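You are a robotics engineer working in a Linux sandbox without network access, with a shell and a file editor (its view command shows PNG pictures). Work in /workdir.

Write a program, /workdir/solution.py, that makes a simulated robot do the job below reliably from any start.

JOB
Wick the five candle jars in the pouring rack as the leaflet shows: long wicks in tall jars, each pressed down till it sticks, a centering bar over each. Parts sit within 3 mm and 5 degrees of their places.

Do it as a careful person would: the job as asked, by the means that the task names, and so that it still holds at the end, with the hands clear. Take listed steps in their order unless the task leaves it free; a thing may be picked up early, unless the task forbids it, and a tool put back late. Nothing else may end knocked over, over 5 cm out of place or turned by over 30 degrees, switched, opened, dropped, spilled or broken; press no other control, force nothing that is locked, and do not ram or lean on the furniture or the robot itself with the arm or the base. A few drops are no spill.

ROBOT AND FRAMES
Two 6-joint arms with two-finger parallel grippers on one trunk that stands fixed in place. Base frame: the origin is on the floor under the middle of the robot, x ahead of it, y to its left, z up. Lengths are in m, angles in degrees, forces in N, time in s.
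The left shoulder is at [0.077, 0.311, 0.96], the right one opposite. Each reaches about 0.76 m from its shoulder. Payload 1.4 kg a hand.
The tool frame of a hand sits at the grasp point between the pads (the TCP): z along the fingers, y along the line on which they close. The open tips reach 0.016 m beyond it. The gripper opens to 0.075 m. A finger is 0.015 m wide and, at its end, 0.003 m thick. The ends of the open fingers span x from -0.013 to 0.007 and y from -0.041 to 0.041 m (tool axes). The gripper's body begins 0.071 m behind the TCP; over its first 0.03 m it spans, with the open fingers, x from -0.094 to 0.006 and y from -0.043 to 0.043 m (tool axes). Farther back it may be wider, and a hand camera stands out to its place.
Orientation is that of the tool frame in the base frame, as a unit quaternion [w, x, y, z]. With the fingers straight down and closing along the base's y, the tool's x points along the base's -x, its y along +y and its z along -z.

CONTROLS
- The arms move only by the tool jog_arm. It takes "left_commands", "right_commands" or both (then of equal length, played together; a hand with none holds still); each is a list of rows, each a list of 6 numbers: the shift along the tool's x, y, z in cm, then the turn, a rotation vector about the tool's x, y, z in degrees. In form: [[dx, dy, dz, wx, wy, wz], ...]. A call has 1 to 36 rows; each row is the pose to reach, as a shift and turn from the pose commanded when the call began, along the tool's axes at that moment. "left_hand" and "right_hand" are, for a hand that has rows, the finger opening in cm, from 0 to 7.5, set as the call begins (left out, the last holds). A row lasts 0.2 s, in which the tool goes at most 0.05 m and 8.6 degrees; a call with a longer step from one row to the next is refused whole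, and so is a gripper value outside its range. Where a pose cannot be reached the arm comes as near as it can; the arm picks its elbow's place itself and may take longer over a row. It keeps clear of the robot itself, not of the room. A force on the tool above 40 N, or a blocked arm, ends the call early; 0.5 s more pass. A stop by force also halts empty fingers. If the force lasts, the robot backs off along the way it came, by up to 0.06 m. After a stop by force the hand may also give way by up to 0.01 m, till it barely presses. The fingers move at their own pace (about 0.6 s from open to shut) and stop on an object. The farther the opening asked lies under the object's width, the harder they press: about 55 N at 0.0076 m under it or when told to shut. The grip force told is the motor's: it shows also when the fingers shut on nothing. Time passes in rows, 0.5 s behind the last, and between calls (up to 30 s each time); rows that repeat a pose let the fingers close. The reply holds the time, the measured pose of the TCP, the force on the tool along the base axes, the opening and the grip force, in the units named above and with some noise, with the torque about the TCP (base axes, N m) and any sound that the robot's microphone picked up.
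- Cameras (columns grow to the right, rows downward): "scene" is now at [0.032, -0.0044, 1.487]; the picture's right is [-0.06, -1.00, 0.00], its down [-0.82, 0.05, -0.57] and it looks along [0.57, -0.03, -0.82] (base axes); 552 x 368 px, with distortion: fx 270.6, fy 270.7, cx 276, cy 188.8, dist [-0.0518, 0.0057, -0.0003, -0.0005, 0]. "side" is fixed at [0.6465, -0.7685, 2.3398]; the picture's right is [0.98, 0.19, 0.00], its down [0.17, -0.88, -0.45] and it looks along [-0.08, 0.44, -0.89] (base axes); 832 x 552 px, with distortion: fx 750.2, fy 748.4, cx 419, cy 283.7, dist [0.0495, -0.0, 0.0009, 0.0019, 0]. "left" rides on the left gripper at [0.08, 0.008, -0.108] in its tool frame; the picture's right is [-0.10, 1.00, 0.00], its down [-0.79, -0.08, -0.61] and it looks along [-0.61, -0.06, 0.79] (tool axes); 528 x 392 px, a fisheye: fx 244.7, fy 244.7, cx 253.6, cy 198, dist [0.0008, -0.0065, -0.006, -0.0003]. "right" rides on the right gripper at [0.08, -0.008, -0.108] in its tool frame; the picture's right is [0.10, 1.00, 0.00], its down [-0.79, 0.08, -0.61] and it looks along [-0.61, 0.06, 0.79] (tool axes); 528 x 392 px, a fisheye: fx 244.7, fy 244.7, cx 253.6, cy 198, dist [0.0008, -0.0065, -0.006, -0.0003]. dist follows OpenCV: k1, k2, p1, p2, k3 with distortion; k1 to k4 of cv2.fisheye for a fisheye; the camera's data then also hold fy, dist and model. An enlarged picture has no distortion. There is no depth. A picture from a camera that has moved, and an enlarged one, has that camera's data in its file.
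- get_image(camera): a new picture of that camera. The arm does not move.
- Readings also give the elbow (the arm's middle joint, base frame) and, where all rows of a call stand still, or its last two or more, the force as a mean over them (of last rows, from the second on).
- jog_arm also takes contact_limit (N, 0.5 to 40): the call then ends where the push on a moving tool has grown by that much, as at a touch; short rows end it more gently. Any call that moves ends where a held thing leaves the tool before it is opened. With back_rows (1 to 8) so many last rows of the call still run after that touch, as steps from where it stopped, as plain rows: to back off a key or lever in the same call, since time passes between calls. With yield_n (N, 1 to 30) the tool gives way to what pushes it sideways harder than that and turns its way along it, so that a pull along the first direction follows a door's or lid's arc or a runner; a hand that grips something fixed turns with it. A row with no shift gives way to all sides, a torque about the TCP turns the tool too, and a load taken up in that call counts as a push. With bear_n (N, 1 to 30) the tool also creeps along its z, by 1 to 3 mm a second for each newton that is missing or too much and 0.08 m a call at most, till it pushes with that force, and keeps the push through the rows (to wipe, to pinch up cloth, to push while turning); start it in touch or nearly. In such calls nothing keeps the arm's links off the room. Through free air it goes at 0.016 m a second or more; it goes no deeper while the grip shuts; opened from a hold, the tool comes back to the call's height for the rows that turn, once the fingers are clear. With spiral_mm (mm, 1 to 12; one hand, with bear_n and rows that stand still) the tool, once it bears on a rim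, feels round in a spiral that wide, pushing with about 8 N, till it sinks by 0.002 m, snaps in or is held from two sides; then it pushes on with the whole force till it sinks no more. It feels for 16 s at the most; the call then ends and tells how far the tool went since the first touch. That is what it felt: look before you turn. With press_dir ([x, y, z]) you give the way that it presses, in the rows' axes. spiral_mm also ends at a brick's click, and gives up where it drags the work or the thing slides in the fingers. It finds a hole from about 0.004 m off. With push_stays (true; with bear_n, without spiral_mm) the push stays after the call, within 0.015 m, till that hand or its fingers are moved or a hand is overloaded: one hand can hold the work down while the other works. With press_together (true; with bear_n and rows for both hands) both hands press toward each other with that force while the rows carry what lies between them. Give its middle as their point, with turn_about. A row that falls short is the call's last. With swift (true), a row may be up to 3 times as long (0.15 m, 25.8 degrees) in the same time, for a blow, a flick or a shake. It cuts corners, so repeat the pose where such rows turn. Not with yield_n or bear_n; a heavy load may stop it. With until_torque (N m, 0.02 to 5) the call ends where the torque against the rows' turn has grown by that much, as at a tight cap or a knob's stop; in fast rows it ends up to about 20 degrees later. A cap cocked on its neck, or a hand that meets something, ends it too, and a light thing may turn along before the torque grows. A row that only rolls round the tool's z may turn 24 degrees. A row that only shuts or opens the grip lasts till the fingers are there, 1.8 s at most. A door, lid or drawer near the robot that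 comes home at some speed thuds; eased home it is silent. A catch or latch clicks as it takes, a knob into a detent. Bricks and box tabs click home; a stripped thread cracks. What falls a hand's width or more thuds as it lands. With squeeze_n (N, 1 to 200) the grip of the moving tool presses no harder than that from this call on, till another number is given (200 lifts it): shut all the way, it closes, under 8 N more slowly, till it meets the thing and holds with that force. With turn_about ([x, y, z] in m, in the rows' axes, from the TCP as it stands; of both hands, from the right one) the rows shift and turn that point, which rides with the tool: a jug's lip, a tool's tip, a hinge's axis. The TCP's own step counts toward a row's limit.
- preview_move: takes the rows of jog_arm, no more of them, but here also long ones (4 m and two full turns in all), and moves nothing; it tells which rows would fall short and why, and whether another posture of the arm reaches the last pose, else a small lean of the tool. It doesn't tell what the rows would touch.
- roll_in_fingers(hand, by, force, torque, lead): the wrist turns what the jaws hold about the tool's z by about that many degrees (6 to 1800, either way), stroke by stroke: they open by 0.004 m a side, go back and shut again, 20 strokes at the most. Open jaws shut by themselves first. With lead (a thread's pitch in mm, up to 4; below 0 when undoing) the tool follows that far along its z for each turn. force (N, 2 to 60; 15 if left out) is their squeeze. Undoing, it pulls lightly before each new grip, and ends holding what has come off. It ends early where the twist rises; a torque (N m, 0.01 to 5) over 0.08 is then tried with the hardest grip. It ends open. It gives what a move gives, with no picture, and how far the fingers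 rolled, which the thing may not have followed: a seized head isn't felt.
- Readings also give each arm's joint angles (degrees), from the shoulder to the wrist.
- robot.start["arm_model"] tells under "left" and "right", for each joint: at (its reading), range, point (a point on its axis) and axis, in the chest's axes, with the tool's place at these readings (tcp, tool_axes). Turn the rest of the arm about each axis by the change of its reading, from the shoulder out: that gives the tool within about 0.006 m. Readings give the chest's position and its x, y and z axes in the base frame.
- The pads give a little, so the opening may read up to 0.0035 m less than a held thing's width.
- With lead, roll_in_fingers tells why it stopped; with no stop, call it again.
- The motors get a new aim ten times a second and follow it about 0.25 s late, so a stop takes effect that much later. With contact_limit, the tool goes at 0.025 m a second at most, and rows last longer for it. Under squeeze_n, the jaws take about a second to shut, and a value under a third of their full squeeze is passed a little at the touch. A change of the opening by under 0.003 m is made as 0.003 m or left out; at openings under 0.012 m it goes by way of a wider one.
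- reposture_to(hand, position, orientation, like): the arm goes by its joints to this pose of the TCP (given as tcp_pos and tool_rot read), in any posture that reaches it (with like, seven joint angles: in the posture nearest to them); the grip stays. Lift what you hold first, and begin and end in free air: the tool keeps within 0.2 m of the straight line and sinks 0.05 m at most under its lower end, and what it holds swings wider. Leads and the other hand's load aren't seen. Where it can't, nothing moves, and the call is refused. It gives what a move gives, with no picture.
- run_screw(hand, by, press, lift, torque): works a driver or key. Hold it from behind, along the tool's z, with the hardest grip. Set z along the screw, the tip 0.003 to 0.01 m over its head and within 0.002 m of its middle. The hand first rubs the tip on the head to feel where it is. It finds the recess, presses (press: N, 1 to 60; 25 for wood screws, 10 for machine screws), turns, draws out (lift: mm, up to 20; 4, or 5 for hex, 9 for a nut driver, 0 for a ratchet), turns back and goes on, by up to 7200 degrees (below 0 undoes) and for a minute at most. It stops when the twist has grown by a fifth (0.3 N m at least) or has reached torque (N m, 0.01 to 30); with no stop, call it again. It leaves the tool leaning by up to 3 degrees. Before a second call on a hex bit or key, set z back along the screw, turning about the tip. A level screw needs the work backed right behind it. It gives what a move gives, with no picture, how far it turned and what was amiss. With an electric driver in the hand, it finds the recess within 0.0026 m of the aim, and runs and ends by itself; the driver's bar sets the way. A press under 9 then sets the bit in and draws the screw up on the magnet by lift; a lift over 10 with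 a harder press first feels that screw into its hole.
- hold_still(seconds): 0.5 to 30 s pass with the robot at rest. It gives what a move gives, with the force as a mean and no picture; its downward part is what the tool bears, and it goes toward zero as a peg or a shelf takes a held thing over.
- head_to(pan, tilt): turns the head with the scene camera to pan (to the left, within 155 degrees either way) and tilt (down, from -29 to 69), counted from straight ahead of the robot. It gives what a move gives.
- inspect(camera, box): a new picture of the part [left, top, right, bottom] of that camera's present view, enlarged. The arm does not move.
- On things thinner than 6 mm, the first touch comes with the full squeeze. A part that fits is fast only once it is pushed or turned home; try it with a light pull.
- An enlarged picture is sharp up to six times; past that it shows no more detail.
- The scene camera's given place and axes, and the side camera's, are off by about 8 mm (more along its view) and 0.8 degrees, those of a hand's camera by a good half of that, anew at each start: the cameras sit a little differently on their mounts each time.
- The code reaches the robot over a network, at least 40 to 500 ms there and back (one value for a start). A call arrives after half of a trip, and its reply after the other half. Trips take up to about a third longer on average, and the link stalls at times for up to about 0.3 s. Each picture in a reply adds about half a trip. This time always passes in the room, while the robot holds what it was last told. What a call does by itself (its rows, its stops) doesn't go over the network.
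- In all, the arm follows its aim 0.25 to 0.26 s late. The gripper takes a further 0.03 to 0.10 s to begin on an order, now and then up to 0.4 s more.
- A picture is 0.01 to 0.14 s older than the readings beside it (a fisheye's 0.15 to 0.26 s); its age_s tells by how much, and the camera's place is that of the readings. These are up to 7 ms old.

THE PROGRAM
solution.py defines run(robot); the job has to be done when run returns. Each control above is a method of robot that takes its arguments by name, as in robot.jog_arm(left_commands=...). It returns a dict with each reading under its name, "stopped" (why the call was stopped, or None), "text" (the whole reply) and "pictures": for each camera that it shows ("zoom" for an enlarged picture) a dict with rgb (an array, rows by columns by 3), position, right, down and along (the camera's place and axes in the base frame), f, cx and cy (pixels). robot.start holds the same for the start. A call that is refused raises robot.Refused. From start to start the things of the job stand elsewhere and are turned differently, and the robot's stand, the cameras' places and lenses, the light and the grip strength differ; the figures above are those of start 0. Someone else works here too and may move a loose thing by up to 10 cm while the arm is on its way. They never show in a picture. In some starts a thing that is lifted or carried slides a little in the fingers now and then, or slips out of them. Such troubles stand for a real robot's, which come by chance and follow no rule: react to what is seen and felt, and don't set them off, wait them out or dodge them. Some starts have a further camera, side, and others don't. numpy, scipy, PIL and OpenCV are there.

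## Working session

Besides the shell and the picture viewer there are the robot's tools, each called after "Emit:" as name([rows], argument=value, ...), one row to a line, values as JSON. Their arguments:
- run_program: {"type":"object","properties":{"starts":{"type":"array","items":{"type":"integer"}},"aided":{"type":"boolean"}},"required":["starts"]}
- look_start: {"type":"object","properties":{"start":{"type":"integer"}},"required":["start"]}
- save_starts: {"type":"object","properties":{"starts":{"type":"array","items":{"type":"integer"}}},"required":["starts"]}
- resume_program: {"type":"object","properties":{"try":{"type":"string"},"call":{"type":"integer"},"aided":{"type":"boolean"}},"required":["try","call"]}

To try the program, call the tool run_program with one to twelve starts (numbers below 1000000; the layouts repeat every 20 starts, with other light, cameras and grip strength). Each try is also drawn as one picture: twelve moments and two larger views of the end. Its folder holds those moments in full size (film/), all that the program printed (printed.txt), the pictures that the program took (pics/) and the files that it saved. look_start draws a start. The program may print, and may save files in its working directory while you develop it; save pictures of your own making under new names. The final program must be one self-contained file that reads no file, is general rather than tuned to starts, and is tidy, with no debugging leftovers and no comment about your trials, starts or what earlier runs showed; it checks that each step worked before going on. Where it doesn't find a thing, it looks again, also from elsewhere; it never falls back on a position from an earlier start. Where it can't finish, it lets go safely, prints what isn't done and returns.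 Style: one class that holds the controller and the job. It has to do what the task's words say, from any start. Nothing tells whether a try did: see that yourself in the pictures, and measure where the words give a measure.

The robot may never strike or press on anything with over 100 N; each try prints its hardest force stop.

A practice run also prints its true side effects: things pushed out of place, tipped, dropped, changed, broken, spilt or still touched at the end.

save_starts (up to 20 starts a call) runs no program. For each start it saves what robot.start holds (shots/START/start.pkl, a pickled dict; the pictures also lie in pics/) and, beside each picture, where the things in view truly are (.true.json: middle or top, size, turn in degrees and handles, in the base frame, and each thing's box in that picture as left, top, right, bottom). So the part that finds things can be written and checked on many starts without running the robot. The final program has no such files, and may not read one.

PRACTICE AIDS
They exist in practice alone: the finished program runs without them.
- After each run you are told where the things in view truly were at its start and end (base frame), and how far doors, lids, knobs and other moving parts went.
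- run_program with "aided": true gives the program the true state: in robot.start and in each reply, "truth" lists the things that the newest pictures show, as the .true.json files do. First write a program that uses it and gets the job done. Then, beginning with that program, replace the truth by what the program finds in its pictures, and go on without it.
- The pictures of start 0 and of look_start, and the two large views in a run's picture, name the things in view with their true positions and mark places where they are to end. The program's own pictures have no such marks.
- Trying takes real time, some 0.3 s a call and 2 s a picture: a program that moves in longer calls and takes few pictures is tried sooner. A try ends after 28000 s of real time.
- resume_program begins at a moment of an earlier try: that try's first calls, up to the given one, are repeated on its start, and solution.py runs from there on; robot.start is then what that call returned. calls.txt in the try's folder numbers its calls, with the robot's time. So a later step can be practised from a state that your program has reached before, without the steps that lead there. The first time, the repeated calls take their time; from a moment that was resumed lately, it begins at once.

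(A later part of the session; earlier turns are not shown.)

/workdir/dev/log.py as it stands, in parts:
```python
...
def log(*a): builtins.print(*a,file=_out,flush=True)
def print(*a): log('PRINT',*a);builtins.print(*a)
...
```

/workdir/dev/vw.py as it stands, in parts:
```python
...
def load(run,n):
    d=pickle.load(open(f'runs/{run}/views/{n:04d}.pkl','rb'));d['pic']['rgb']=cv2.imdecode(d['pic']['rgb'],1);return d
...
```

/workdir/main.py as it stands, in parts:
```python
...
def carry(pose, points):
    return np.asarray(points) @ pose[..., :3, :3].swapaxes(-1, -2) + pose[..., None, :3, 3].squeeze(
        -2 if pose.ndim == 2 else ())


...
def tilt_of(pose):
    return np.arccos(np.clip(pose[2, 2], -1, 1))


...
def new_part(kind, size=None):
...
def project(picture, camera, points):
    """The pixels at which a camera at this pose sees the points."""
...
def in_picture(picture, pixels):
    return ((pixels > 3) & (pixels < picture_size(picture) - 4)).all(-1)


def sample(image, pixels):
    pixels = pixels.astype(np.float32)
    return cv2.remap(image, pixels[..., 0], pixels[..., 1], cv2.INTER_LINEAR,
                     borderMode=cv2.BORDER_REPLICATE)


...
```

View /workdir/v/a.png

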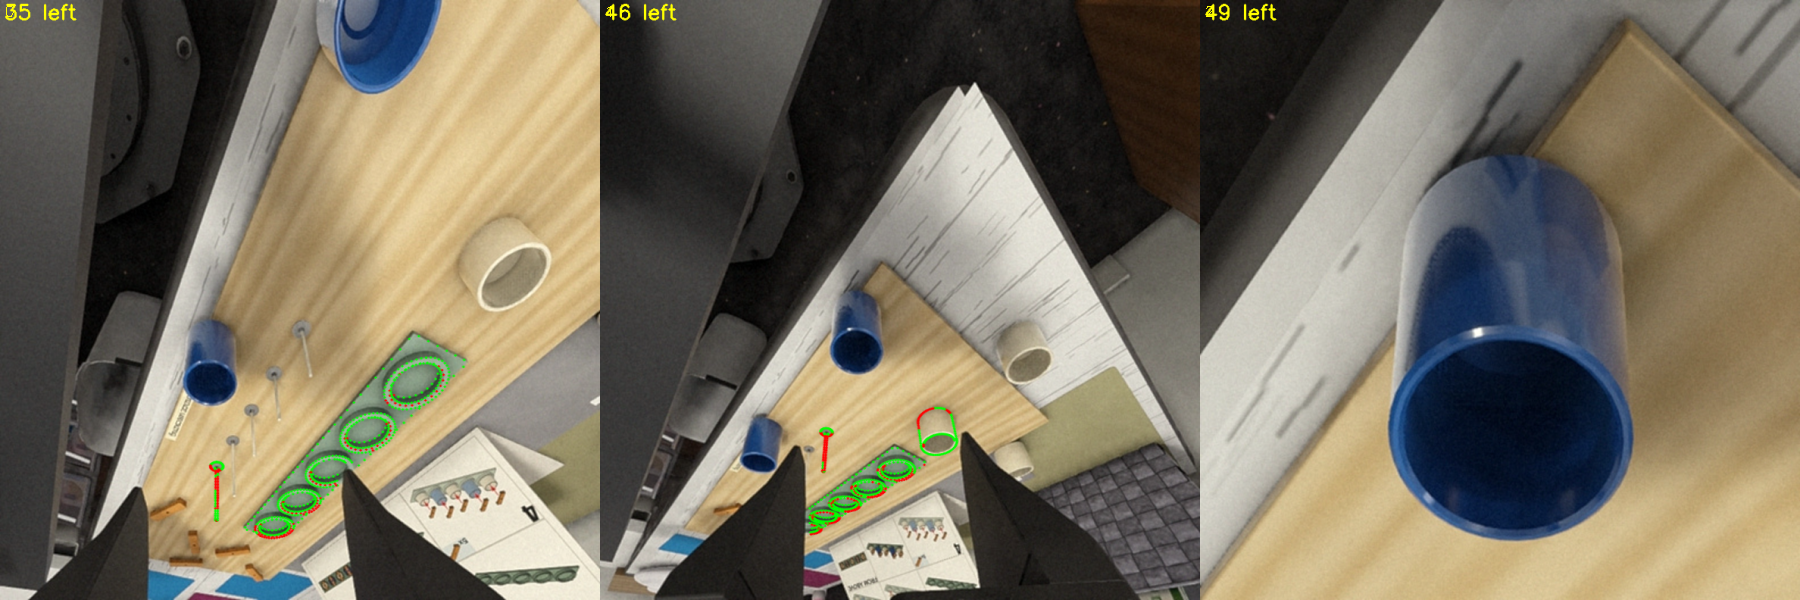

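```bash
cd /workdir; export OMP_NUM_THREADS=1; grep -n 'WARMTH' -A4 src/a_head.py | head -40; grep -n 'def new_view' -A32 src/c_filter.py; cat dev/t1.py | head -30
```

```text
51:WARMTH = {"rack": (-0.25, 0.18), "board": (0.22, 0.75), "tall jar": (-1.1, -0.18), "short jar": (0.09, 0.42),
52-          "wick": (-0.25, 0.24), "bar": (0.58, 1.4)}
53-FAIR_FIT, SURE_FIT = 0.5, 0.75          # shares of a model's edges found in a picture
54-NUDGE, SLIDE = (2.5 * MM, 3 * DEG), (6 * MM, 10 * DEG)   # how far a part may move unnoticed
55-LENS_FIELD = np.array([205, 185])       # pixels about a hand camera's axis that are worth enlarging
--
443:                           warmth=WARMTH.get(name) or WARMTH[kind], round=kind in ("jar", "wick"),
444-                           weight=JAR_WEIGHT[size] if kind == "jar" else 0.0)
445-    part.grips = grips(part) if kind in KINDS else []
446-    return part
447-
161:    def new_view(self, hand, picture):
162-        self.note_motion(hand, camera_pose(picture) @ inverse(self.arms[hand].mount))
163-        image = cv2.GaussianBlur(np.log(picture["rgb"].astype(np.float32) + 20), (0, 0), 0.8)
164-        steps = np.linalg.norm(np.diff(image[::3], axis=1), axis=2)
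165-        grain = max(0.008, 2.5 * float(np.percentile(steps, 40)))
166-        cord = np.ones((int(picture["f"] / 70) * 2 + 3,) * 2)
167-        ridges = cv2.dilate(cv2.morphologyEx(image[..., 2], cv2.MORPH_TOPHAT, cord), np.ones((3, 3)))
168-        return SimpleNamespace(hand=hand, picture=picture, image=image, grain=grain, maps={}, ridges=ridges,
169-                               warmth=image[..., 0] - image[..., 2], free=np.ones(image.shape[:2], np.float32))
170-
171-    def look(self, hand, points):
172-        """A picture from a hand, enlarged to show the given world points."""
173-        time.sleep(self.unrest)
174-        self.unrest = 0
175-        lens = self.arms[hand].lens
176-        pixels = project(lens, self.camera(hand)[0], points)
177-        low = np.array([lens["cx"], lens["cy"]]) - LENS_FIELD
178-        high = np.minimum(low + 2 * LENS_FIELD, picture_size(lens) - 1)
179-        pixels = np.clip(pixels, low, high)
180-        half = np.maximum(np.ptp(pixels, axis=0) / 2 + 8, 40)
181-        middle = np.clip((pixels.min(0) + pixels.max(0)) / 2, low + 40, high - 40)
182-        box = np.r_[np.maximum(middle - half, low), np.minimum(middle + half, high)]
183-        reply = self.robot.inspect(camera=hand, box=[int(side) for side in box])
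184-        return self.new_view(hand, reply["pictures"]["zoom"])
185-
186-    def screens(self, but=None):
187-        """A test for which world points are hidden from an eye by the robot or known parts."""
188-        hands = [(inverse(self.where(hand)), hand_solids(self.arms[hand].opening, camera=False))
189-                 for hand in HANDS]
190-        others = [(part, self.where(part)) for part in self.parts if part is not but]
191-
192-        def hidden(eye, points):
193-            result = hidden_by_stand(eye, points)
import sys,pickle,time;sys.path[:0]=['dev','.']
import main as m;from main import *;from sheet import sheet
np.set_printoptions(precision=2,suppress=True,linewidth=200)
def overlay(view,fits,k=1.5):
    im=cv2.resize(view.picture['rgb'],None,fx=k,fy=k,interpolation=cv2.INTER_CUBIC)
    for f in fits:
        if f is None: continue
        for x,s in zip(project(view.picture,f.camera,f.points),f.support):
            cv2.circle(im,tuple(int(a) for a in np.round(((x+.5)*k-.5)*8)),8,(0,255,0) if s>.4 else (255,0,0),-1,cv2.LINE_AA,3)
    return im
def part_of(t):
    n=t['name'];kind=n.split()[-1];size={'short':'short','tall':'tall','long':'tall'}.get(n.split()[0]);p=new_part(kind,size)
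    return p,level_frame([*t['centre'][:2],round(t['foot_top_z'][0]/.011-.18)*.011+.002],t['yaw']*DEG)
def feed(w,l):
    w.reply=l['read']
    for h in HANDS:w.arms[h].opening=l['read'][h+'_width'];w.note_motion(h,w.reading(h))
    return w.new_view(l['h'],l['pic'])
if __name__=='__main__':
  ims=[]
  for run in('005_start1','005_start9','005_start14'):
    st=pickle.load(open(f'runs/{run}/start.pkl','rb'));L=pickle.load(open(f'runs/{run}/log.pkl','rb'))
    w=CandleWicker(SimpleNamespace(start=st))
    a=w.arms['right'];q=np.array([[.3,.4,1.2,.9,1.2,-1.]]);print(backward(a,forward(a,q[0])[0][None]))
    for t in st['truth']:
        if t['tilt']==0:p,T=part_of(t);w.add_part(p,T,[MM,MM,.1*MM,.1*DEG,.1*DEG,.5*DEG])
    rack=[p for p in w.parts if p.kind=='rack'][0];out=[];t0=time.time()
    for l in L:
        v=feed(w,l)
        if l['tag']=='finger':
            f=w.fit_known(v,l['h'],SimpleNamespace(kind='fingers',edges=np.vstack(finger_edges(l['read'][l['h']+'_width']))));w.absorb(l['h'],l['h'],f)
```

```bash
cd /workdir; cat src/a_head.py
```

```text
"""Wick five candle jars in the pouring rack: jars, then wicks, then centering bars.

One Kalman filter holds the reading errors of both arms, the mounts of the hand
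cameras and the pose of every part. It is fed by fitting edge models of the parts
to enlarged hand-camera pictures. The filter's world frame is the base frame,
shifted so that the top of the work board lies exactly at z = BOARD.
"""
import copy
import itertools
import time
from collections import Counter
from types import SimpleNamespace

import cv2
import numpy as np
from scipy.ndimage import gaussian_filter1d
from scipy.spatial import ConvexHull, cKDTree
from scipy.spatial.transform import Rotation

HANDS = ("left", "right")
OTHER = {"left": "right", "right": "left"}
JOINTS = [0, 1, 3, 4, 5, 6]             # the six joints among the seven readings
UP = np.array([0.0, 0.0, 1.0])
MM = 0.001
DEG = np.pi / 180

# Sizes (m). Each part's origin is the middle of its foot (the board's, of its top), z up.
BOARD, BOARD_THICKNESS, BOARD_HALF = 0.75, 0.011, (0.168, 0.378)
TABLE = BOARD - BOARD_THICKNESS
RACK_HALF = (0.195, 0.039)
RACK_PLATE, RACK_PITCH, RING_TOP = 0.008, 0.078, 0.02
RING_OUTER, RING_MOUTH, RING_INNER, RING_INNER_TOP = 0.0329, 0.0274, 0.0255, 0.018
JAR_RADIUS, JAR_WALL, JAR_FLOOR = 0.025, 0.0031, 0.009
RING_BEVEL, LIP_BEVEL, BASE_BEVEL, TIP_BEVEL = 0.0007, 0.0013, 0.002, 0.0008
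RECESS_MOUTH, RECESS_RADIUS, RECESS_FLOOR = 0.0124, 0.0094, 0.006       # takes the wick's tab
JAR_HEIGHT = {"short": 0.048, "tall": 0.066}
JAR_WEIGHT = {"short": 1.0, "tall": 1.2}                                # N
WICK_HEIGHT = {"short": 0.074, "tall": 0.092}
WICK_RADIUS, TAB_RADIUS, TAB_THICKNESS = 0.0015, 0.009, 0.001
COLLAR_RADIUS, COLLAR_FOOT, COLLAR_TOP = 0.0026, 0.003, 0.006
BAR_HALF = (0.033, 0.008)
BAR_UNDERSIDE, BAR_TOP, BAR_HOLE, BAR_BEVEL = 0.005, 0.013, 0.00225, 0.00015
FOOT_INNER, FOOT_CHAMFER = 0.0259, 0.0014
KINDS = ("jar", "wick", "bar")          # in the order of the leaflet's steps
LEAFLET_ORDER = ("short", "tall", "short", "tall", "short")     # of the jars along the rack
ROLLS = {"jar": (0, 90, 180), "wick": (0, 96), "bar": (0, 90, 180)}     # tilts (degrees) at which they rest
STATION_ORDER = (0, 2, 4, 1, 3)         # low jars first: that leaves the hand most room
STAND_FRONT, STAND_TOP, SHOULDER_RADIUS = 0.16, 0.862, 0.06     # the robot's own body

# The range of each thing's colour, as the logarithm of red over blue.
WARMTH = {"rack": (-0.25, 0.18), "board": (0.22, 0.75), "tall jar": (-1.1, -0.18), "short jar": (0.09, 0.42),
          "wick": (-0.25, 0.24), "bar": (0.58, 1.4)}
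FAIR_FIT, SURE_FIT = 0.5, 0.75          # shares of a model's edges found in a picture
NUDGE, SLIDE = (2.5 * MM, 3 * DEG), (6 * MM, 10 * DEG)   # how far a part may move unnoticed
LENS_FIELD = np.array([205, 185])       # pixels about a hand camera's axis that are worth enlarging
OPEN_BY = 0.014                         # the open fingers' room around a part
PICK_RISE = 0.045                       # how far above a grip the hand waits and looks
LEAST_BEND = 18 * DEG                   # of an elbow
PRESS_FORCES = (5, 10, 14, 17, 20, 23, 26, 29)      # N, raised till a wick sticks
GIVE = 0.33 * MM                        # per N: how far a pressing hand bends beyond what its motors tell
SNAP, POP = "snap", "pop"               # the sounds of a wick that sticks, and of one that comes off
# How a part is lowered into the mouth of its seat: how far, in what steps, and how exactly.
ENTRY = {"jar": (MM, 3 * MM, 0.8 * MM), "wick": (3 * MM, 4 * MM, 1.2 * MM), "bar": (5 * MM, 1.5 * MM, 0.6 * MM)}
PATIENCE = 7                            # failed tries at one step of the job
STOP_COST = 2.5                         # of putting a part down on the way

# A finger in the tool frame, its pad at y = 0: the edges that its hand's camera sees, and
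# sections (z, x of its back, thickness) from the tip to the root.
FINGER_OUTER_EDGE = np.array([(5.44, 2.83, 15), (5.71, 7.69, -13.3), (5.73, 22.55, -49)]) * MM
FINGER_BACK_EDGE = np.array([(-17.85, 0.06, 0), (-45.1, 1.88, -30)]) * MM
FINGER_TIP_EDGE = np.array([(4.25, 0.6, 16), (4.25, 1.4, 16)]) * MM
FINGER_SECTIONS = np.array([(16.3, -4, 3), (-13.3, -31, 8), (-34, -51, 17), (-49, -88, 23),
                            (-73, -94, 24)]) * MM

# An arm's share of the filter's state, and how well each entry is known at first.
OFFSET, SAG, BASE, TIP, MOUNT, PLAY = (slice(0, 6), slice(6, 10), slice(10, 16),
                                       slice(16, 19), slice(19, 25), slice(25, 31))
PLAY_SPREAD = np.array([0.5 * MM] * 3 + [0.1 * DEG] * 3)
ARM_SPREAD = np.r_[np.array([1, 1.2, 1.2, 3, 2.5, 3]) * DEG, np.array([0.8, 1.0, 1.6, 2]) * DEG,
                   [12 * MM] * 3, [0.3 * DEG] * 3, [0.6 * MM] * 3,
                   [4.5 * MM] * 3, [0.5 * DEG] * 3, PLAY_SPREAD]
STIFFNESS = np.array([80, 80, 80, 12, 10, 10])          # of the joints, N m per radian
USUAL_SAG = np.array([2.3, -2.0, 5.5, 6.5]) * DEG       # per metre of lever


# ---------------------------------------------------------------- geometry

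def unit(v):
    return v / np.maximum(np.linalg.norm(v, axis=-1, keepdims=True), 1e-12)


def turn(vector):
    """The rotation matrix of a rotation vector."""
    return cv2.Rodrigues(np.asarray(vector, float))[0]


def frame(position=(0, 0, 0), rotation=None):
    pose = np.eye(4)
    pose[:3, 3] = position
    if rotation is not None:
        pose[:3, :3] = rotation
    return pose


def inverse(pose):
    return frame(-pose[:3, :3].T @ pose[:3, 3], pose[:3, :3].T)


def carry(pose, points):
    return np.asarray(points) @ pose[..., :3, :3].swapaxes(-1, -2) + pose[..., None, :3, 3].squeeze(
        -2 if pose.ndim == 2 else ())


def nudged(pose, twist):
    """A pose shifted, and turned about its own origin, along its parent's axes."""
    return frame(pose[:3, 3] + twist[:3], turn(twist[3:]) @ pose[:3, :3])


def shifted(poses, shift):
    poses = poses.copy()
    poses[..., :3, 3] += shift
    return poses


def twist_between(start, end):
    rotation = Rotation.from_matrix(end[:3, :3] @ start[:3, :3].T)
    return np.r_[end[:3, 3] - start[:3, 3], rotation.as_rotvec()]


def between(start, end, shift, angle):
    """Poses on the straight way from start to end, in steps no longer than given."""
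    twist = twist_between(start, end)
    count = int(max(np.linalg.norm(twist[:3]) / shift, np.linalg.norm(twist[3:]) / angle)) + 1
    return [nudged(start, twist * step / count) for step in range(1, count + 1)]


def waypoints(legs, extra):
    """Some of the poses of a path, and one more."""
    return sum(legs, [])[::-3] + [extra]


def capped(vector, length):
    return vector * min(1, length / max(np.linalg.norm(vector), 1e-12))


def lever(arm):
    """Maps a twist about one point to the same motion about a point `arm` away."""
    matrix = np.eye(6)
    matrix[:3, 3:] = np.cross(np.eye(3), arm).T
    return matrix


def twice(rotation):
    return np.kron(np.eye(2), rotation)


def tilt_of(pose):
    return np.arccos(np.clip(pose[2, 2], -1, 1))


def yaw_of(pose):
    return np.arctan2(pose[1, 0], pose[0, 0])


def level_frame(position, yaw=0.0):
    return frame(position, turn(UP * yaw))


def tool_frame(position, heading, lean):
    """Fingers down, the camera looking along `heading`, the tips leaning that way by `lean`."""
    return frame(position, turn(UP * heading) @ turn([0, np.pi - lean, 0]))


def way_out(tool):
    """The direction nearest to up in which open fingers slide off what lies between them."""
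    return unit(UP - tool[:3, 1] * tool[2, 1])


def extent(twist):
    """How far a twist shifts, and how far it turns."""
    return np.linalg.norm(twist.reshape(2, 3), axis=1)


def convex(corners):
    """A convex solid as its corners and bounding planes."""
    corners = np.array(corners, float)
    return corners, np.unique(ConvexHull(corners).equations.round(6), axis=0)


def block(xs, ys, zs):
    return convex(list(itertools.product(xs, ys, zs)))


def finger(side):
    return [convex([(x, side * y, z) for z, back, thickness in pair
                    for x in (back, 0.006) for y in (0, thickness)])
            for pair in zip(FINGER_SECTIONS, FINGER_SECTIONS[1:])]


FINGERS = {side: finger(side) for side in (-1, 1)}
PALM = [block((-0.094, 0.006), (-0.05, 0.05), (-0.101, -0.071)),
        block((-0.094, -0.010), (-0.036, 0.036), (-0.27, -0.101))]
CAMERA_BODY = [block((0.072, 0.106), (-0.022, 0.022), (-0.134, -0.100)),
               block((-0.02, 0.08), (-0.014, 0.014), (-0.126, -0.108))]
BAR_BODY = block((-BAR_HALF[0], BAR_HALF[0]), (-BAR_HALF[1], BAR_HALF[1]), (BAR_UNDERSIDE, BAR_TOP))
BOARD_BODY = block((-BOARD_HALF[0], BOARD_HALF[0]), (-BOARD_HALF[1], BOARD_HALF[1]),
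                   (-BOARD_THICKNESS, 0))
# Balls (x, y, z, radius) in the tool frame that cover a hand.
HAND_BALLS = np.array([(-0.01, 0, -0.015, 0.05), (-0.044, 0, -0.085, 0.08), (0.03, 0, -0.117, 0.03),
                       (0.09, 0, -0.117, 0.035), (-0.044, 0, -0.17, 0.055)])


def hand_solids(opening, camera=True):
    """The hand as (solid, its shift in the tool frame)."""
    solids = [(solid, np.array([0, side * opening / 2, 0]))
              for side in (-1, 1) for solid in FINGERS[side]]
    return solids + [(solid, np.zeros(3)) for solid in PALM + (CAMERA_BODY if camera else [])]


def hand_gaps(tools, opening, points, most=0.02):
    """How far, up to `most`, each of a stack of tool poses keeps the hand from the points."""
    gaps = np.full(len(tools), most)
    if len(tools) and len(points):
        points = points[cKDTree(tools[:, :3, 3]).query(points)[0] < 0.25]
        local = ((points - tools[:, None, :3, 3]) @ tools[:, :3, :3]).astype(np.float32)
        which, near = np.nonzero(np.abs(local[..., 1]) < max(0.05, opening / 2 + 0.025) + most)
        local = local[which, near]
        for (corners, planes), shift in hand_solids(opening):
            boxed = ((local > corners.min(0) + shift - most)
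                     & (local < corners.max(0) + shift + most)).all(1)
            outside = ((local[boxed] - shift) @ planes[:, :3].T + planes[:, 3]).max(1)
            np.minimum.at(gaps, which[boxed], outside)
    return gaps


def hand_corners(opening):
    return np.vstack([corners + shift for (corners, _), shift in hand_solids(opening)])


def hidden_by_solid(eye, points, planes, margin):
    """Which sight lines pass through a convex solid grown by `margin`."""
    start = planes[:, :3] @ eye + planes[:, 3] - margin
    rate = (points - eye) @ planes[:, :3].T
    rate[np.abs(rate) < 1e-12] = 1e-12
    crossing = -start / rate
    enter = np.where(rate < 0, crossing, 0).max(1)
    leave = np.where(rate > 0, crossing, 1).min(1)
    return np.maximum(enter, 0) < np.minimum(leave, 1)


def hidden_by_stand(eyes, points):
    """Which sight lines pass through the plate that the robot's arms stand on."""
    ahead = np.maximum(points[..., 0] - eyes[..., 0], 1e-6)
    height = eyes[..., 2] + (points[..., 2] - eyes[..., 2]) * (STAND_FRONT - eyes[..., 0]) / ahead
    return (eyes[..., 0] < STAND_FRONT) & (height < STAND_TOP)


def hidden_by_tube(eye, points, inner, outer, low, high):
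    """Which sight lines pass through the wall of an upright tube."""
    ray = points - eye
    rise = np.where(np.abs(ray[:, 2]) < 1e-9, 1e-9, ray[:, 2])
    ends = np.sort([(low - eye[2]) / rise, (high - eye[2]) / rise], axis=0)
    enter, leave = np.maximum(ends[0], 0), np.minimum(ends[1], 1)
    flat = ray[:, :2]
    nearest = np.clip(-(flat @ eye[:2]) / np.maximum((flat ** 2).sum(1), 1e-12), enter, leave)
    near, first, last = (np.linalg.norm(eye[:2] + t[:, None] * flat, axis=1)
                         for t in (nearest, enter, leave))
    return (enter < leave) & (near < outer) & (np.maximum(first, last) > inner)


def hidden_by_part(part, eye, points, own):
    """Which points (in the part's frame) the part hides; `own` for points on its own edges."""
    grow = -0.9 * MM if own else 0.7 * MM
    if part.kind == "jar":
        top = part.height + (-0.6 * MM if own else grow)
        return (hidden_by_tube(eye, points, JAR_RADIUS - JAR_WALL - grow, JAR_RADIUS + grow, MM, top)
                | hidden_by_tube(eye, points, -1, JAR_RADIUS + grow, MM, RECESS_FLOOR - MM))
    if part.kind == "wick":
        return hidden_by_tube(eye, points, -1, WICK_RADIUS + grow, 0, part.height + grow)
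    if part.kind == "bar":
        return hidden_by_solid(eye, points, BAR_BODY[1], -0.3 * MM if own else grow)
    if part.kind == "board":
        return hidden_by_solid(eye, points, BOARD_BODY[1], -3 * MM)
    walls = ((RING_INNER, RING_INNER_TOP), (RING_MOUTH, RING_TOP))
    return np.any([hidden_by_tube(eye - seat, points - seat, inner - grow, RING_OUTER + grow, MM, top + grow / 2)
                   for seat in map(ring_seat, range(5)) for inner, top in walls], axis=0)


def ring_seat(index):
    return np.array([(index - 2) * RACK_PITCH, 0, 0])


# ---------------------------------------------------------------- edge models
# A row is a point, its tangent, the radius of the rounding whose outline is seen
# there, and two directions: the edge shows if the eye lies towards either of them.

def circle_edge(radius, z, count, rounding=0.0, outward=0.0, upward=1.0, middle=(0, 0, 0)):
    angle = (np.arange(count) + 0.5) * 2 * np.pi / count
    radial = np.c_[np.cos(angle), np.sin(angle), 0 * angle]
    facing = outward * radial + upward * UP
    return np.c_[middle + radius * radial + z * UP, np.cross(UP, radial),
                 np.full(count, rounding), facing, facing]


def line_edge(start, end, count, rounding=0.0, faces=((0, 0, 0), (0, 0, 0))):
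    start, end = np.array(start, float), np.array(end, float)
    points = start + np.outer((np.arange(count) + 0.5) / count, end - start)
    return np.c_[points, np.tile(np.r_[unit(end - start), rounding, faces[0], faces[1]], (count, 1))]


def rod_edges(radius, low, high, count):
    return [line_edge(UP * low, UP * high, count, side * radius) for side in (-1, 1)]


def block_edges(low, high, spacing):
    low, high, axes, edges = np.array(low), np.array(high), np.eye(3), []
    for a, b, c in ((0, 1, 2), (1, 2, 0), (2, 0, 1)):
        for i, j in itertools.product((0, 1), repeat=2):
            start = low + (high - low) * (axes[b] * i + axes[c] * j)
            length = high[a] - low[a]
            edges.append(line_edge(start, start + axes[a] * length, max(2, round(length / spacing)),
                                   faces=(axes[b] * (2 * i - 1), axes[c] * (2 * j - 1))))
    return edges


def rack_edges():
    edges = block_edges((-RACK_HALF[0], -RACK_HALF[1], 0), (*RACK_HALF, RACK_PLATE), 0.012)
    edges = [edge for edge in edges if edge[0, 2] > RACK_PLATE - 1e-6]
    for seat in map(ring_seat, range(5)):
        edges += [circle_edge(RING_OUTER - RING_BEVEL, RING_TOP - RING_BEVEL, 44, -RING_BEVEL, middle=seat),
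                  circle_edge(RING_MOUTH, RING_TOP, 24, middle=seat),
                  circle_edge(RING_INNER, RING_INNER_TOP, 44, outward=-1, upward=1, middle=seat),
                  circle_edge(RING_INNER, RACK_PLATE, 24, outward=-1, upward=-0.25, middle=seat)]
    return edges


def board_edges():
    return block_edges(BOARD_BODY[0].min(0), BOARD_BODY[0].max(0), 0.006)


def jar_edges(height):
    inner, lip, foot = JAR_RADIUS - JAR_WALL, LIP_BEVEL, BASE_BEVEL
    return [circle_edge(JAR_RADIUS - lip, height - lip, 80, -lip, outward=-1, upward=0.1),
            circle_edge(inner + lip, height - lip, 80, lip, outward=1, upward=0.1),
            circle_edge(inner, JAR_FLOOR, 36, outward=-1, upward=0),
            circle_edge(RECESS_MOUTH, JAR_FLOOR, 24),
            circle_edge(RECESS_RADIUS, RECESS_FLOOR, 16),
            circle_edge(JAR_RADIUS - foot, foot, 80, -foot, outward=1, upward=0),
            circle_edge(JAR_RADIUS - foot, foot, 80, foot, outward=-1, upward=-0.1),
            *rod_edges(JAR_RADIUS, 0.002, height - 0.002, 14)]


def wick_edges(height):
    return [circle_edge(TAB_RADIUS, TAB_THICKNESS, 48, outward=-1, upward=0),
            circle_edge(TAB_RADIUS, TAB_THICKNESS / 2, 48, outward=1, upward=0),
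            circle_edge(WICK_RADIUS - TIP_BEVEL, height - TIP_BEVEL, 20, -TIP_BEVEL, outward=-1, upward=0),
            *rod_edges(COLLAR_RADIUS, COLLAR_FOOT, COLLAR_TOP, 3),
            *rod_edges(WICK_RADIUS, COLLAR_TOP + 0.002, height - 0.001, round(height / 0.003))]


def bar_edges():
    (length, width), cut = BAR_HALF, FOOT_CHAMFER
    edges = block_edges(np.array([-length, -width, BAR_UNDERSIDE]) + BAR_BEVEL,
                        np.array([length, width, BAR_TOP]) - BAR_BEVEL, 0.0025)
    for low, high in ((-length, -FOOT_INNER), (FOOT_INNER, length)):
        sides = block_edges((low, -width, cut), (high, width, BAR_UNDERSIDE), 0.0018)
        sole = block_edges((low + cut, cut - width, 0), (high - cut, width - cut, cut), 0.0025)
        edges += [edge for edge in sides if edge[0, 2] < BAR_UNDERSIDE - 1e-6]
        edges += [np.c_[edge[:, :7], np.tile(-UP, (len(edge), 2))] for edge in sole if edge[0, 2] < 1e-6]
    return edges + [circle_edge(BAR_HOLE, BAR_TOP, 20),
                    circle_edge(BAR_HOLE, BAR_UNDERSIDE, 20, upward=-1)]


def numbered(edges):
    """Edges as one table, each row ending in the number of its edge."""
    return np.vstack([np.c_[edge, np.full(len(edge), number)] for number, edge in enumerate(edges)])


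RING_ZONE = circle_edge(RING_OUTER + 0.012, 0, 12)[:, :3]


def finger_edges(opening):
    edges = []
    for side in (-1, 1):
        for line, count in ((FINGER_OUTER_EDGE, 20), (FINGER_BACK_EDGE, 16), (FINGER_TIP_EDGE, 3)):
            line = (line + [0, opening / 2, 0]) * [1, side, 1]
            edges += [line_edge(start + 0.08 * (end - start), end - 0.08 * (end - start), count)
                      for start, end in zip(line, line[1:])]
    return edges


def outline(edges, eye):
    """Where the edges are seen from `eye`, and which of them face it."""
    middle, tangent, rounding = edges[:, :3], edges[:, 3:6], edges[:, 6:7]
    sight = middle - eye
    facing = np.minimum((sight * edges[:, 7:10]).sum(1), (sight * edges[:, 10:13]).sum(1)) <= 0
    across = sight - tangent * (sight * tangent).sum(1, keepdims=True)
    sine = np.minimum(np.abs(rounding) / np.linalg.norm(across, axis=1, keepdims=True), 0.99)
    across = unit(across)
    points = (middle + rounding * np.sqrt(1 - sine ** 2) * np.cross(tangent, across)
              - np.abs(rounding) * sine * across)
    return points, facing


def surface_points(kind, height):
    """Points on a part's surface, for keeping clear of it."""
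    if kind == "jar":
        rings = [circle_edge(JAR_RADIUS, z, 24) for z in np.linspace(0, height, 6)]
    elif kind == "wick":
        rings = [circle_edge(TAB_RADIUS, 0, 8), line_edge((0, 0, 0), UP * (height + 0.003), 16)]
    elif kind == "bar":
        rings = block_edges((-BAR_HALF[0], -BAR_HALF[1], 0), (*BAR_HALF, BAR_TOP), 0.008)
    elif kind == "board":
        rings = [edge for edge in board_edges() if edge[0, 2] > -1e-6]
    else:
        rings = [circle_edge(RING_OUTER, height, 24, middle=ring_seat(k)) for k in range(5)]
        rings += block_edges((-RACK_HALF[0], -RACK_HALF[1], 0), (*RACK_HALF, RACK_PLATE), 0.015)
    return np.vstack(rings)[:, :3]


def colour_points(kind, height):
    """Points at which a part shows its own colour from any side."""
    if kind == "jar":
        return np.vstack([circle_edge(0.016, z, 4)[:, :3] for z in np.linspace(0.008, height - 0.005, 3)])
    if kind == "wick":
        return circle_edge(0.006, TAB_THICKNESS, 8)[:, :3]
    (length, width), z = {"bar": (BAR_HALF, 0.009), "rack": (RACK_HALF, RACK_PLATE), "board": (BOARD_HALF, 0)}[kind]
    return np.array([(x * length, y * width, z) for x in np.linspace(-0.85, 0.85, 6) for y in (-0.5, 0.5)])


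def name_of(kind, size):
    return f"{size} {kind}" if kind in ("jar", "wick") else kind


def new_part(kind, size=None):
    height = {"jar": JAR_HEIGHT.get(size), "wick": WICK_HEIGHT.get(size),
              "bar": BAR_TOP, "rack": RING_TOP, "board": 0.0}[kind]
    edges = {"jar": lambda: jar_edges(height), "wick": lambda: wick_edges(height),
             "bar": bar_edges, "rack": rack_edges, "board": board_edges}[kind]()
    name = name_of(kind, size)
    part = SimpleNamespace(kind=kind, size=size, name=name, height=height, edges=numbered(edges),
                           skin=surface_points(kind, height), swatch=colour_points(kind, height),
                           warmth=WARMTH.get(name) or WARMTH[kind], round=kind in ("jar", "wick"),
                           weight=JAR_WEIGHT[size] if kind == "jar" else 0.0)
    part.grips = grips(part) if kind in KINDS else []
    return part


def symmetries(part):
    """Turns about a part's axis that leave it looking the same."""
    count = 2 if part.kind == "bar" else 24
    return np.array([level_frame((0, 0, 0), 2 * np.pi * k / count) for k in range(count)])


def nearest_spin(part, pose):
    """The turn about its axis, of those that leave a part looking the same, that is nearest to a pose's."""
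    yaw = yaw_of(pose)
    return level_frame((0, 0, 0), yaw if part.round else np.pi * round(yaw / np.pi))


def attitudes(kind, fallen):
    """The ways in which a part may stand, or lie if `fallen`: rolls about its x axis and yaws to try."""
    standing, lying = {
        "jar": ([(0, [0]), (18, range(0, 360, 36))], [(90, range(0, 360, 15)), (180, [0])]),
        "wick": ([(0, [0])], [(96, range(0, 360, 4))]),
        "bar": ([(0, range(0, 180, 6)), (180, range(0, 180, 6))], [(90, range(0, 360, 6))])}[kind]
    return standing + lying * fallen


def resting(part, attitude, spot):
    """The pose of a part, turned as `attitude`, that lies on a level top with its middle over `spot`."""
    lowest = (part.skin @ attitude.T)[:, 2].min()
    return frame(spot - UP * lowest - attitude[:, 2] * [1, 1, 0] * part.height / 2, attitude)


def settled(part, pose):
    """The pose into which a part tips when it is let go on the board in this one."""
    tilt = tilt_of(pose)
    roll = min(np.array(ROLLS[part.kind]) * DEG, key=lambda roll: abs(roll - tilt))
    attitude = turn(unit(np.cross(UP, pose[:3, 2])) * (roll - tilt)) @ pose[:3, :3]
    if not part.round:
        attitude = turn(np.cross(attitude[:, 0], unit(attitude[:, 0] * [1, 1, 0]))) @ attitude
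    return resting(part, attitude, np.array([*carry(pose, UP * part.height / 2)[:2], BOARD]))


def grips(part):
    """Ways to hold a part: the tool's pose in the part's frame, the width held and a cost."""
    if part.kind == "jar":
        spots = [(UP * (part.height - depth), 0, 2 * JAR_RADIUS, 0.004, cost)
                 for depth, cost in ((0.014, 0), (0.008, 0.5))]
    elif part.kind == "wick":
        spots = [(UP * (part.height - depth), 0, 2 * WICK_RADIUS, along, cost)
                 for depth, along, cost in ((0.011, 0.005, 0), (0.012, 0.0135, 1.5), (0.03, 0.013, 2))]
    else:
        middle, (length, width) = (BAR_UNDERSIDE + BAR_TOP) / 2, 2 * np.array(BAR_HALF)
        places = [((x, 0, middle), 0, width, cost) for x, cost in ((0, 0), (-0.013, 0.8), (0.013, 0.8))]
        places += [(UP * z, np.pi / 2, length, cost) for z, cost in ((middle, 0.4), (BAR_UNDERSIDE, 0.8))]
        spots = [(point, heading, span, along, cost + extra) for point, heading, span, cost in places
                 for along, extra in ((0.0100, 0), (0.0125, 0.3), (0.0145, 0.8))]
    ways = []
    for point, heading, width, along, cost in spots:
        pad = frame([(0.016 - along) / 3, 0, -along])
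        tools = np.array([tool_frame(point, heading, lean) @ pad
                          for lean in np.arange(-180, 180, 5) * DEG])
        tools = tools[hand_gaps(tools, width + 0.012, part.skin) > 0.004]
        ways.append(SimpleNamespace(tools=tools, width=width, cost=cost))
    return ways


# ---------------------------------------------------------------- arm kinematics

def arm_geometry(start, hand):
    """The joints' axes in the base frame, with the arm stretched ahead at right angles."""
    model = start["arm_model"][hand]
    chest = frame(start["chest position"], np.array(start["chest axes"]).T)
    tool = frame(model["tcp"], Rotation.from_matrix(np.array(model["tool_axes"]).T).as_matrix())
    arm = SimpleNamespace(zero=np.radians(model["at"])[JOINTS], tool=chest @ tool,
                          limits=np.radians(model["range"])[JOINTS],
                          points=carry(chest, np.array(model["point"])[JOINTS]),
                          axes=unit(np.array(model["axis"])[JOINTS] @ chest[:3, :3].T))
    zero = np.radians([0, 0, 90, 0, 90, 0])
    arm.tool, arm.points, arm.axes = forward(arm, zero)
    arm.zero = zero
    return arm


def forward(arm, joints):
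    """The tool's pose, and a point and the direction of each joint's axis."""
    moved, points, axes = np.eye(4), [], []
    for point, axis, angle in zip(arm.points, arm.axes, joints - arm.zero):
        points.append(carry(moved, point))
        axes.append(moved[:3, :3] @ axis)
        rotation = turn(axis * angle)
        moved = moved @ frame(point - rotation @ point, rotation)
    return moved @ arm.tool, np.array(points), np.array(axes)


def backward(arm, poses):
    """Joint angles (elbow up) for a stack of tool poses, and how far the elbow is bent."""
    points = arm.points
    wrist_home = np.array([points[4, 0], points[0, 1], points[5, 2]])
    wrist = poses[:, :3, :3] @ carry(inverse(arm.tool), wrist_home) + poses[:, :3, 3]
    swing = np.arctan2(wrist[:, 1] - points[0, 1], wrist[:, 0] - points[0, 0])
    unswing = Rotation.from_rotvec(-np.outer(swing, UP)).as_matrix()
    change = unswing @ poses[:, :3, :3] @ arm.tool[:3, :3].T
    pitch = np.arctan2(-change[:, 2, 0], change[:, 0, 0])
    pitch = np.where(pitch < -np.pi / 2, pitch + 2 * np.pi, pitch)
    side = np.arcsin(np.clip(change[:, 1, 0], -1, 1))
    roll = np.arctan2(-change[:, 1, 2], change[:, 1, 1])
    flat = points[:, 0] + 1j * points[:, 2]
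    upper, lower = flat[2] - flat[1], flat[3] - flat[2]
    radius = np.hypot(*(wrist[:, :2] - points[0, :2]).T)
    span = (points[0, 0] + radius + 1j * wrist[:, 2] - flat[1]
            - (wrist_home[0] + 1j * wrist_home[2] - flat[3]) * np.exp(-1j * pitch))
    cosine = (abs(span) ** 2 - abs(upper) ** 2 - abs(lower) ** 2) / (2 * abs(upper) * abs(lower))
    bend = np.arccos(np.clip(cosine, -1, 1))
    elbow = np.maximum(bend, LEAST_BEND) + np.angle(lower / upper)
    shoulder = np.angle((upper + lower * np.exp(-1j * elbow)) / span)
    signs = np.sign(arm.axes[range(6), [2, 1, 1, 1, 2, 0]])
    joints = arm.zero + signs * np.c_[swing, shoulder, elbow, pitch - shoulder - elbow, side, roll]
    return joints, bend
```

```bash
cd /workdir; export OMP_NUM_THREADS=1; cat > dev/t30.py <<'EOF'
from vw import *
import glob,os
from collections import defaultdict
P={}
allv=defaultdict(list)
for run in sorted(glob.glob('runs/01[6-9]_*')+glob.glob('runs/020_*')):
    run=run[5:];vals=defaultdict(list)
    files=sorted(glob.glob(f'runs/{run}/views/*.pkl'))[:130]
    for f in files:
        d=pickle.load(open(f,'rb'))
        fits=[x for x in d['fits'] if x[0]!='fingers' and x[2].quality>.6]
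        if not fits:continue
        rgb=cv2.imdecode(d['pic']['rgb'],1);d['pic']['rgb']=rgb
        im=cv2.GaussianBlur(np.log(rgb.astype(np.float32)+20),(0,0),.8);wm=im[...,0]-im[...,2]
        for k,sz,ft in fits:
            if (k,sz) not in P:P[k,sz]=new_part(k,sz)
            p=P[k,sz]
            if k in('wick',) and tilt_of(ft.pose)>1:continue
            px=project(d['pic'],ft.camera,carry(ft.pose,p.swatch));px=px[in_picture(d['pic'],px)]
            if len(px)<6 or len(ft.points)<40:continue
            vals[p.name if k=='jar' else k].append(np.median(sample(wm,px[None])))
    print(run.ljust(14),' | '.join(f"{k[:7]} "+' '.join(f'{x:.2f}' for x in np.percentile(vals[k],[3,50,97])) for k in('rack','tall jar','short jar','wick','bar') if vals[k]),flush=True)
EOF
time python dev/t30.py
```

```text
016_start1     rack -0.04 -0.01 0.14 | tall ja -0.67 -0.48 -0.25 | short j 0.20 0.25 0.32 | wick 0.01 0.04 0.10 | bar 0.72 0.90 0.98
016_start10    rack -0.04 0.06 0.33 | tall ja -1.03 -0.58 -0.16 | short j 0.19 0.26 0.36 | wick 0.03 0.06 0.15 | bar 0.69 0.97 1.09
016_start13    rack -0.04 -0.01 0.16 | tall ja -0.79 -0.62 -0.30 | short j 0.21 0.26 0.32 | wick -0.00 0.04 0.09 | bar 0.59 0.84 0.92
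016_start14    rack -0.07 0.01 0.28 | tall ja -0.70 -0.43 -0.30 | short j -0.12 0.23 0.28 | wick -0.04 0.03 0.19 | bar 0.59 0.88 1.05
016_start15    rack -0.05 -0.00 0.15 | tall ja -1.03 -0.55 -0.25 | short j 0.20 0.28 0.32 | wick -0.03 0.06 0.19 | bar 0.71 0.91 1.02
016_start2     rack -0.07 -0.01 0.05 | tall ja -1.12 -0.72 -0.42 | short j 0.19 0.24 0.31 | wick -0.04 0.03 0.15 | bar 0.46 0.87 1.00
016_start3     rack -0.29 0.03 0.13 | tall ja -0.82 -0.49 -0.26 | short j -0.74 0.29 0.36 | wick -0.09 0.07 0.10 | bar 0.61 0.85 0.95
016_start5     rack -0.02 0.01 0.11 | tall ja -0.87 -0.50 -0.35 | short j 0.09 0.26 0.35 | wick 0.02 0.07 0.23 | bar 0.70 0.90 1.03
016_start6     rack -0.03 0.01 0.14 | tall ja -1.02 -0.69 -0.53 | short j 0.10 0.23 0.31 | wick 0.00 0.03 0.12 | bar 0.75 0.92 1.04
016_start7     rack -0.07 -0.05 -0.01 | tall ja -0.98 -0.52 -0.36 | short j 0.17 0.22 0.28 | wick -0.04 -0.02 0.04 | bar 0.81 0.91 0.96
016_start8     rack -0.05 -0.01 0.11 | tall ja -0.66 -0.49 -0.31 | short j -0.25 0.26 0.31 | wick -0.15 0.03 0.12 | bar 0.83 0.91 1.03
016_start9     rack -0.05 -0.04 0.26 | tall ja -0.85 -0.62 -0.36 | short j 0.20 0.24 0.28 | wick 0.01 0.02 0.08 | bar 0.55 0.82 0.95
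017_start17    rack -0.03 0.01 0.18 | tall ja -0.83 -0.51 -0.20 | short j -0.81 0.24 0.33 | wick -0.10 0.05 0.13 | bar 0.86 0.95 1.01
017_start18    rack -0.03 0.00 0.12 | tall ja -0.85 -0.55 -0.25 | short j 0.18 0.24 0.32 | wick 0.00 0.04 0.16 | bar 0.63 0.93 0.97
017_start19    rack -0.10 0.01 0.11 | tall ja -1.09 -0.45 -0.22 | short j 0.10 0.19 0.27 | wick -0.04 0.01 0.08 | bar 0.74 0.90 1.00
017_start20    rack -0.15 -0.08 0.08 | tall ja -0.84 -0.65 -0.39 | short j 0.09 0.16 0.26 | wick -0.13 -0.04 0.05 | bar 0.72 0.83 0.91
017_start25    rack -0.04 0.04 0.18 | tall ja -0.81 -0.50 -0.25 | short j 0.22 0.27 0.34 | wick 0.00 0.07 0.12 | bar 0.81 0.90 1.00
017_start27    rack -0.05 -0.00 0.18 | tall ja -0.95 -0.51 -0.18 | short j -0.10 0.24 0.34 | wick 0.01 0.05 0.16 | bar 0.90 0.93 1.02
017_start33    rack -0.02 0.02 0.30 | tall ja -0.84 -0.62 -0.04 | short j 0.23 0.27 0.31 | wick 0.03 0.05 0.14 | bar 0.64 0.91 0.98
017_start41    rack -0.03 0.08 0.20 | tall ja -0.63 -0.42 -0.13 | short j 0.21 0.31 0.38 | wick 0.01 0.09 0.14 | bar 0.79 0.88 0.95
017_start50    rack -0.27 -0.07 0.23 | tall ja -0.86 -0.56 -0.30 | short j -0.08 0.19 0.26 | wick -0.04 -0.03 0.11 | bar 0.58 0.78 0.89
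017_start64    rack -0.09 0.01 0.31 | tall ja -0.95 -0.64 -0.22 | short j 0.19 0.27 0.35 | wick -0.02 0.04 0.10 | bar 0.64 0.83 0.90
017_start76    rack -0.14 -0.04 0.02 | tall ja -0.90 -0.58 -0.30 | short j 0.20 0.25 0.29 | wick -0.09 0.01 0.13 | bar 0.81 0.90 0.98
017_start92    rack -0.09 -0.04 0.11 | tall ja -0.92 -0.68 -0.45 | short j 0.16 0.20 0.27 | wick -0.02 0.00 0.29 | bar 0.67 0.84 0.98
018_start101   rack -0.02 0.03 0.16 | tall ja -0.86 -0.54 -0.31 | short j 0.21 0.26 0.32 | wick -0.07 0.05 0.16 | bar 0.82 0.91 0.97
018_start122   rack -0.26 -0.03 0.11 | tall ja -1.14 -0.70 -0.28 | short j -0.90 0.23 0.30 | wick -0.30 -0.02 0.12 | bar 0.77 0.87 0.96
018_start143   rack -0.23 -0.12 0.02 | tall ja -1.28 -0.70 -0.29 | short j -0.01 0.07 0.26 | wick -0.18 -0.13 0.04 | bar 0.57 0.81 0.95
018_start164   rack -0.56 0.07 0.29 | tall ja -0.85 -0.54 -0.28 | short j 0.21 0.35 0.40 | wick -0.02 0.14 0.20 | bar 0.55 0.81 1.00
018_start185   rack -0.04 -0.03 0.08 | tall ja -0.93 -0.57 -0.26 | short j -0.21 0.25 0.30 | wick -0.01 0.02 0.14 | bar 0.79 0.91 0.99
018_start206   rack -0.10 -0.08 0.05 | tall ja -0.88 -0.55 -0.38 | short j 0.04 0.19 0.27 | wick -0.06 -0.04 0.09 | bar 0.66 0.82 0.94
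018_start227   rack -0.07 -0.01 0.08 | tall ja -0.85 -0.52 -0.36 | short j 0.16 0.26 0.32 | wick -0.01 -0.00 0.03 | bar 0.82 0.91 0.97
018_start248   rack -0.07 -0.02 0.13 | tall ja -0.72 -0.58 -0.35 | short j 0.18 0.26 0.30 | wick -0.19 0.03 0.10 | bar 0.54 0.85 0.93
018_start269   rack -0.05 0.02 0.30 | tall ja -0.82 -0.49 -0.17 | short j 0.23 0.27 0.36 | wick 0.03 0.05 0.11 | bar 0.72 0.94 1.05
018_start290   rack -0.08 -0.00 0.30 | tall ja -0.77 -0.54 -0.17 | short j 0.21 0.26 0.32 | wick -0.00 0.04 0.20 | bar 0.65 0.81 0.94
018_start316   rack -0.03 0.01 0.05 | tall ja -1.07 -0.66 -0.41 | short j 0.21 0.27 0.33 | wick -0.00 0.06 0.17 | bar 0.66 0.92 1.00
018_start339   rack -0.04 -0.01 0.12 | tall ja -1.11 -0.47 -0.20 | short j 0.15 0.22 0.30 | wick -0.05 0.02 0.12 | bar 0.76 0.87 0.90
019_start400   rack -0.00 0.02 0.07 | tall ja -0.71 -0.52 -0.27 | short j 0.24 0.27 0.35 | wick 0.01 0.06 0.11 | bar 0.87 0.93 1.01
019_start411   rack -0.08 -0.05 0.09 | tall ja -0.77 -0.63 -0.42 | short j 0.15 0.23 0.28 | wick -0.03 -0.00 0.25 | bar 0.67 0.84 0.93
019_start432   rack -0.06 0.03 0.17 | tall ja -0.87 -0.46 -0.19 | short j 0.16 0.21 0.34 | wick -0.02 0.03 0.16 | bar 0.65 0.92 1.04
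019_start453   rack -0.07 -0.02 0.25 | tall ja -0.86 -0.65 -0.32 | short j -0.27 0.22 0.29 | wick -0.02 -0.01 0.10 | bar 0.66 0.80 0.87
019_start474   rack -0.10 -0.02 0.32 | tall ja -0.76 -0.56 -0.30 | short j 0.16 0.21 0.29 | wick -0.05 -0.00 0.07 | bar 0.64 0.88 1.01
019_start495   rack -0.09 -0.05 0.09 | tall ja -1.05 -0.63 -0.30 | short j 0.19 0.22 0.29 | wick -0.06 0.02 0.08 | bar 0.68 0.84 0.93
019_start517   rack -0.15 -0.04 0.04 | tall ja -1.10 -0.68 -0.36 | short j 0.06 0.21 0.30 | wick -0.12 -0.10 0.01 | bar 0.72 0.80 0.86
019_start538   rack -0.05 0.03 0.09 | tall ja -0.94 -0.51 -0.28 | short j 0.15 0.24 0.34 | wick -0.03 0.02 0.10 | bar 0.69 0.98 1.02
019_start561   rack -0.13 -0.04 0.10 | tall ja -0.90 -0.61 -0.32 | short j 0.11 0.21 0.27 | wick -0.09 0.01 0.03 | bar 0.68 0.78 0.85
019_start587   rack -0.06 -0.01 0.13 | tall ja -0.78 -0.56 -0.28 | short j -0.15 0.23 0.28 | wick -0.03 -0.00 0.11 | bar 0.82 0.91 0.97
019_start608   rack -0.10 -0.05 0.07 | tall ja -0.73 -0.57 -0.38 | short j 0.16 0.24 0.28 | wick -0.45 -0.01 0.00 | bar 0.75 0.84 0.89
019_start629   rack 0.01 0.08 0.38 | tall ja -0.80 -0.56 -0.28 | short j 0.26 0.30 0.38 | wick 0.05 0.10 0.13 | bar 0.79 0.97 1.07
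020_start642   rack -0.06 0.01 0.04 | tall ja -0.99 -0.65 -0.51 | short j 0.22 0.27 0.33 | wick -0.04 0.06 0.13 | bar 0.62 0.86 0.95
020_start663   rack -0.16 -0.07 0.16 | tall ja -0.86 -0.63 -0.36 | short j 0.07 0.15 0.26 | wick -0.12 -0.11 0.02 | bar 0.55 0.76 0.90
020_start684   rack -0.10 0.04 0.15 | tall ja -0.75 -0.56 -0.41 | short j 0.17 0.32 0.37 | wick -0.05 0.10 0.16 | bar 0.56 0.80 0.95
020_start705   rack -0.07 -0.05 0.07 | tall ja -0.88 -0.59 -0.37 | short j 0.13 0.22 0.28 | wick -0.06 -0.00 0.11 | bar 0.74 0.86 0.97
020_start726   rack -0.11 0.02 0.14 | tall ja -0.66 -0.49 -0.32 | short j 0.10 0.23 0.37 | wick -0.06 0.06 0.11 | bar 0.64 0.81 0.94
020_start750   rack -0.09 -0.00 0.22 | tall ja -0.79 -0.52 -0.32 | short j 0.16 0.26 0.34 | wick -0.03 0.05 0.19 | bar 0.57 0.81 0.89
020_start776   rack -0.10 -0.06 0.00 | tall ja -0.85 -0.50 -0.21 | short j 0.15 0.22 0.25 | wick -0.05 -0.01 0.14 | bar 0.65 0.85 0.96
020_start799   rack -0.09 -0.03 0.06 | tall ja -1.00 -0.49 -0.27 | short j 0.14 0.19 0.30 | wick -0.09 -0.01 0.25 | bar 0.68 0.81 0.87
020_start812   rack -0.09 -0.05 0.05 | tall ja -0.86 -0.64 -0.33 | short j 0.11 0.18 0.25 | wick -0.05 -0.01 0.31 | bar 0.69 0.86 0.96
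020_start827   rack -0.40 -0.02 0.10 | tall ja -0.91 -0.53 -0.26 | short j 0.14 0.22 0.38 | wick -0.02 0.02 0.06 | bar 0.90 0.93 1.03
020_start848   rack -0.06 -0.05 -0.03 | tall ja -0.94 -0.62 -0.43 | short j 0.16 0.23 0.32 | wick -0.83 0.00 0.07 | bar 0.58 0.89 0.97
020_start861   rack 0.00 0.04 0.18 | tall ja -0.86 -0.57 -0.23 | short j 0.20 0.29 0.36 | wick 0.05 0.07 0.19 | bar 0.90 0.98 1.03
real	0m40.270s
user	0m30.496s
sys	0m7.822s
```

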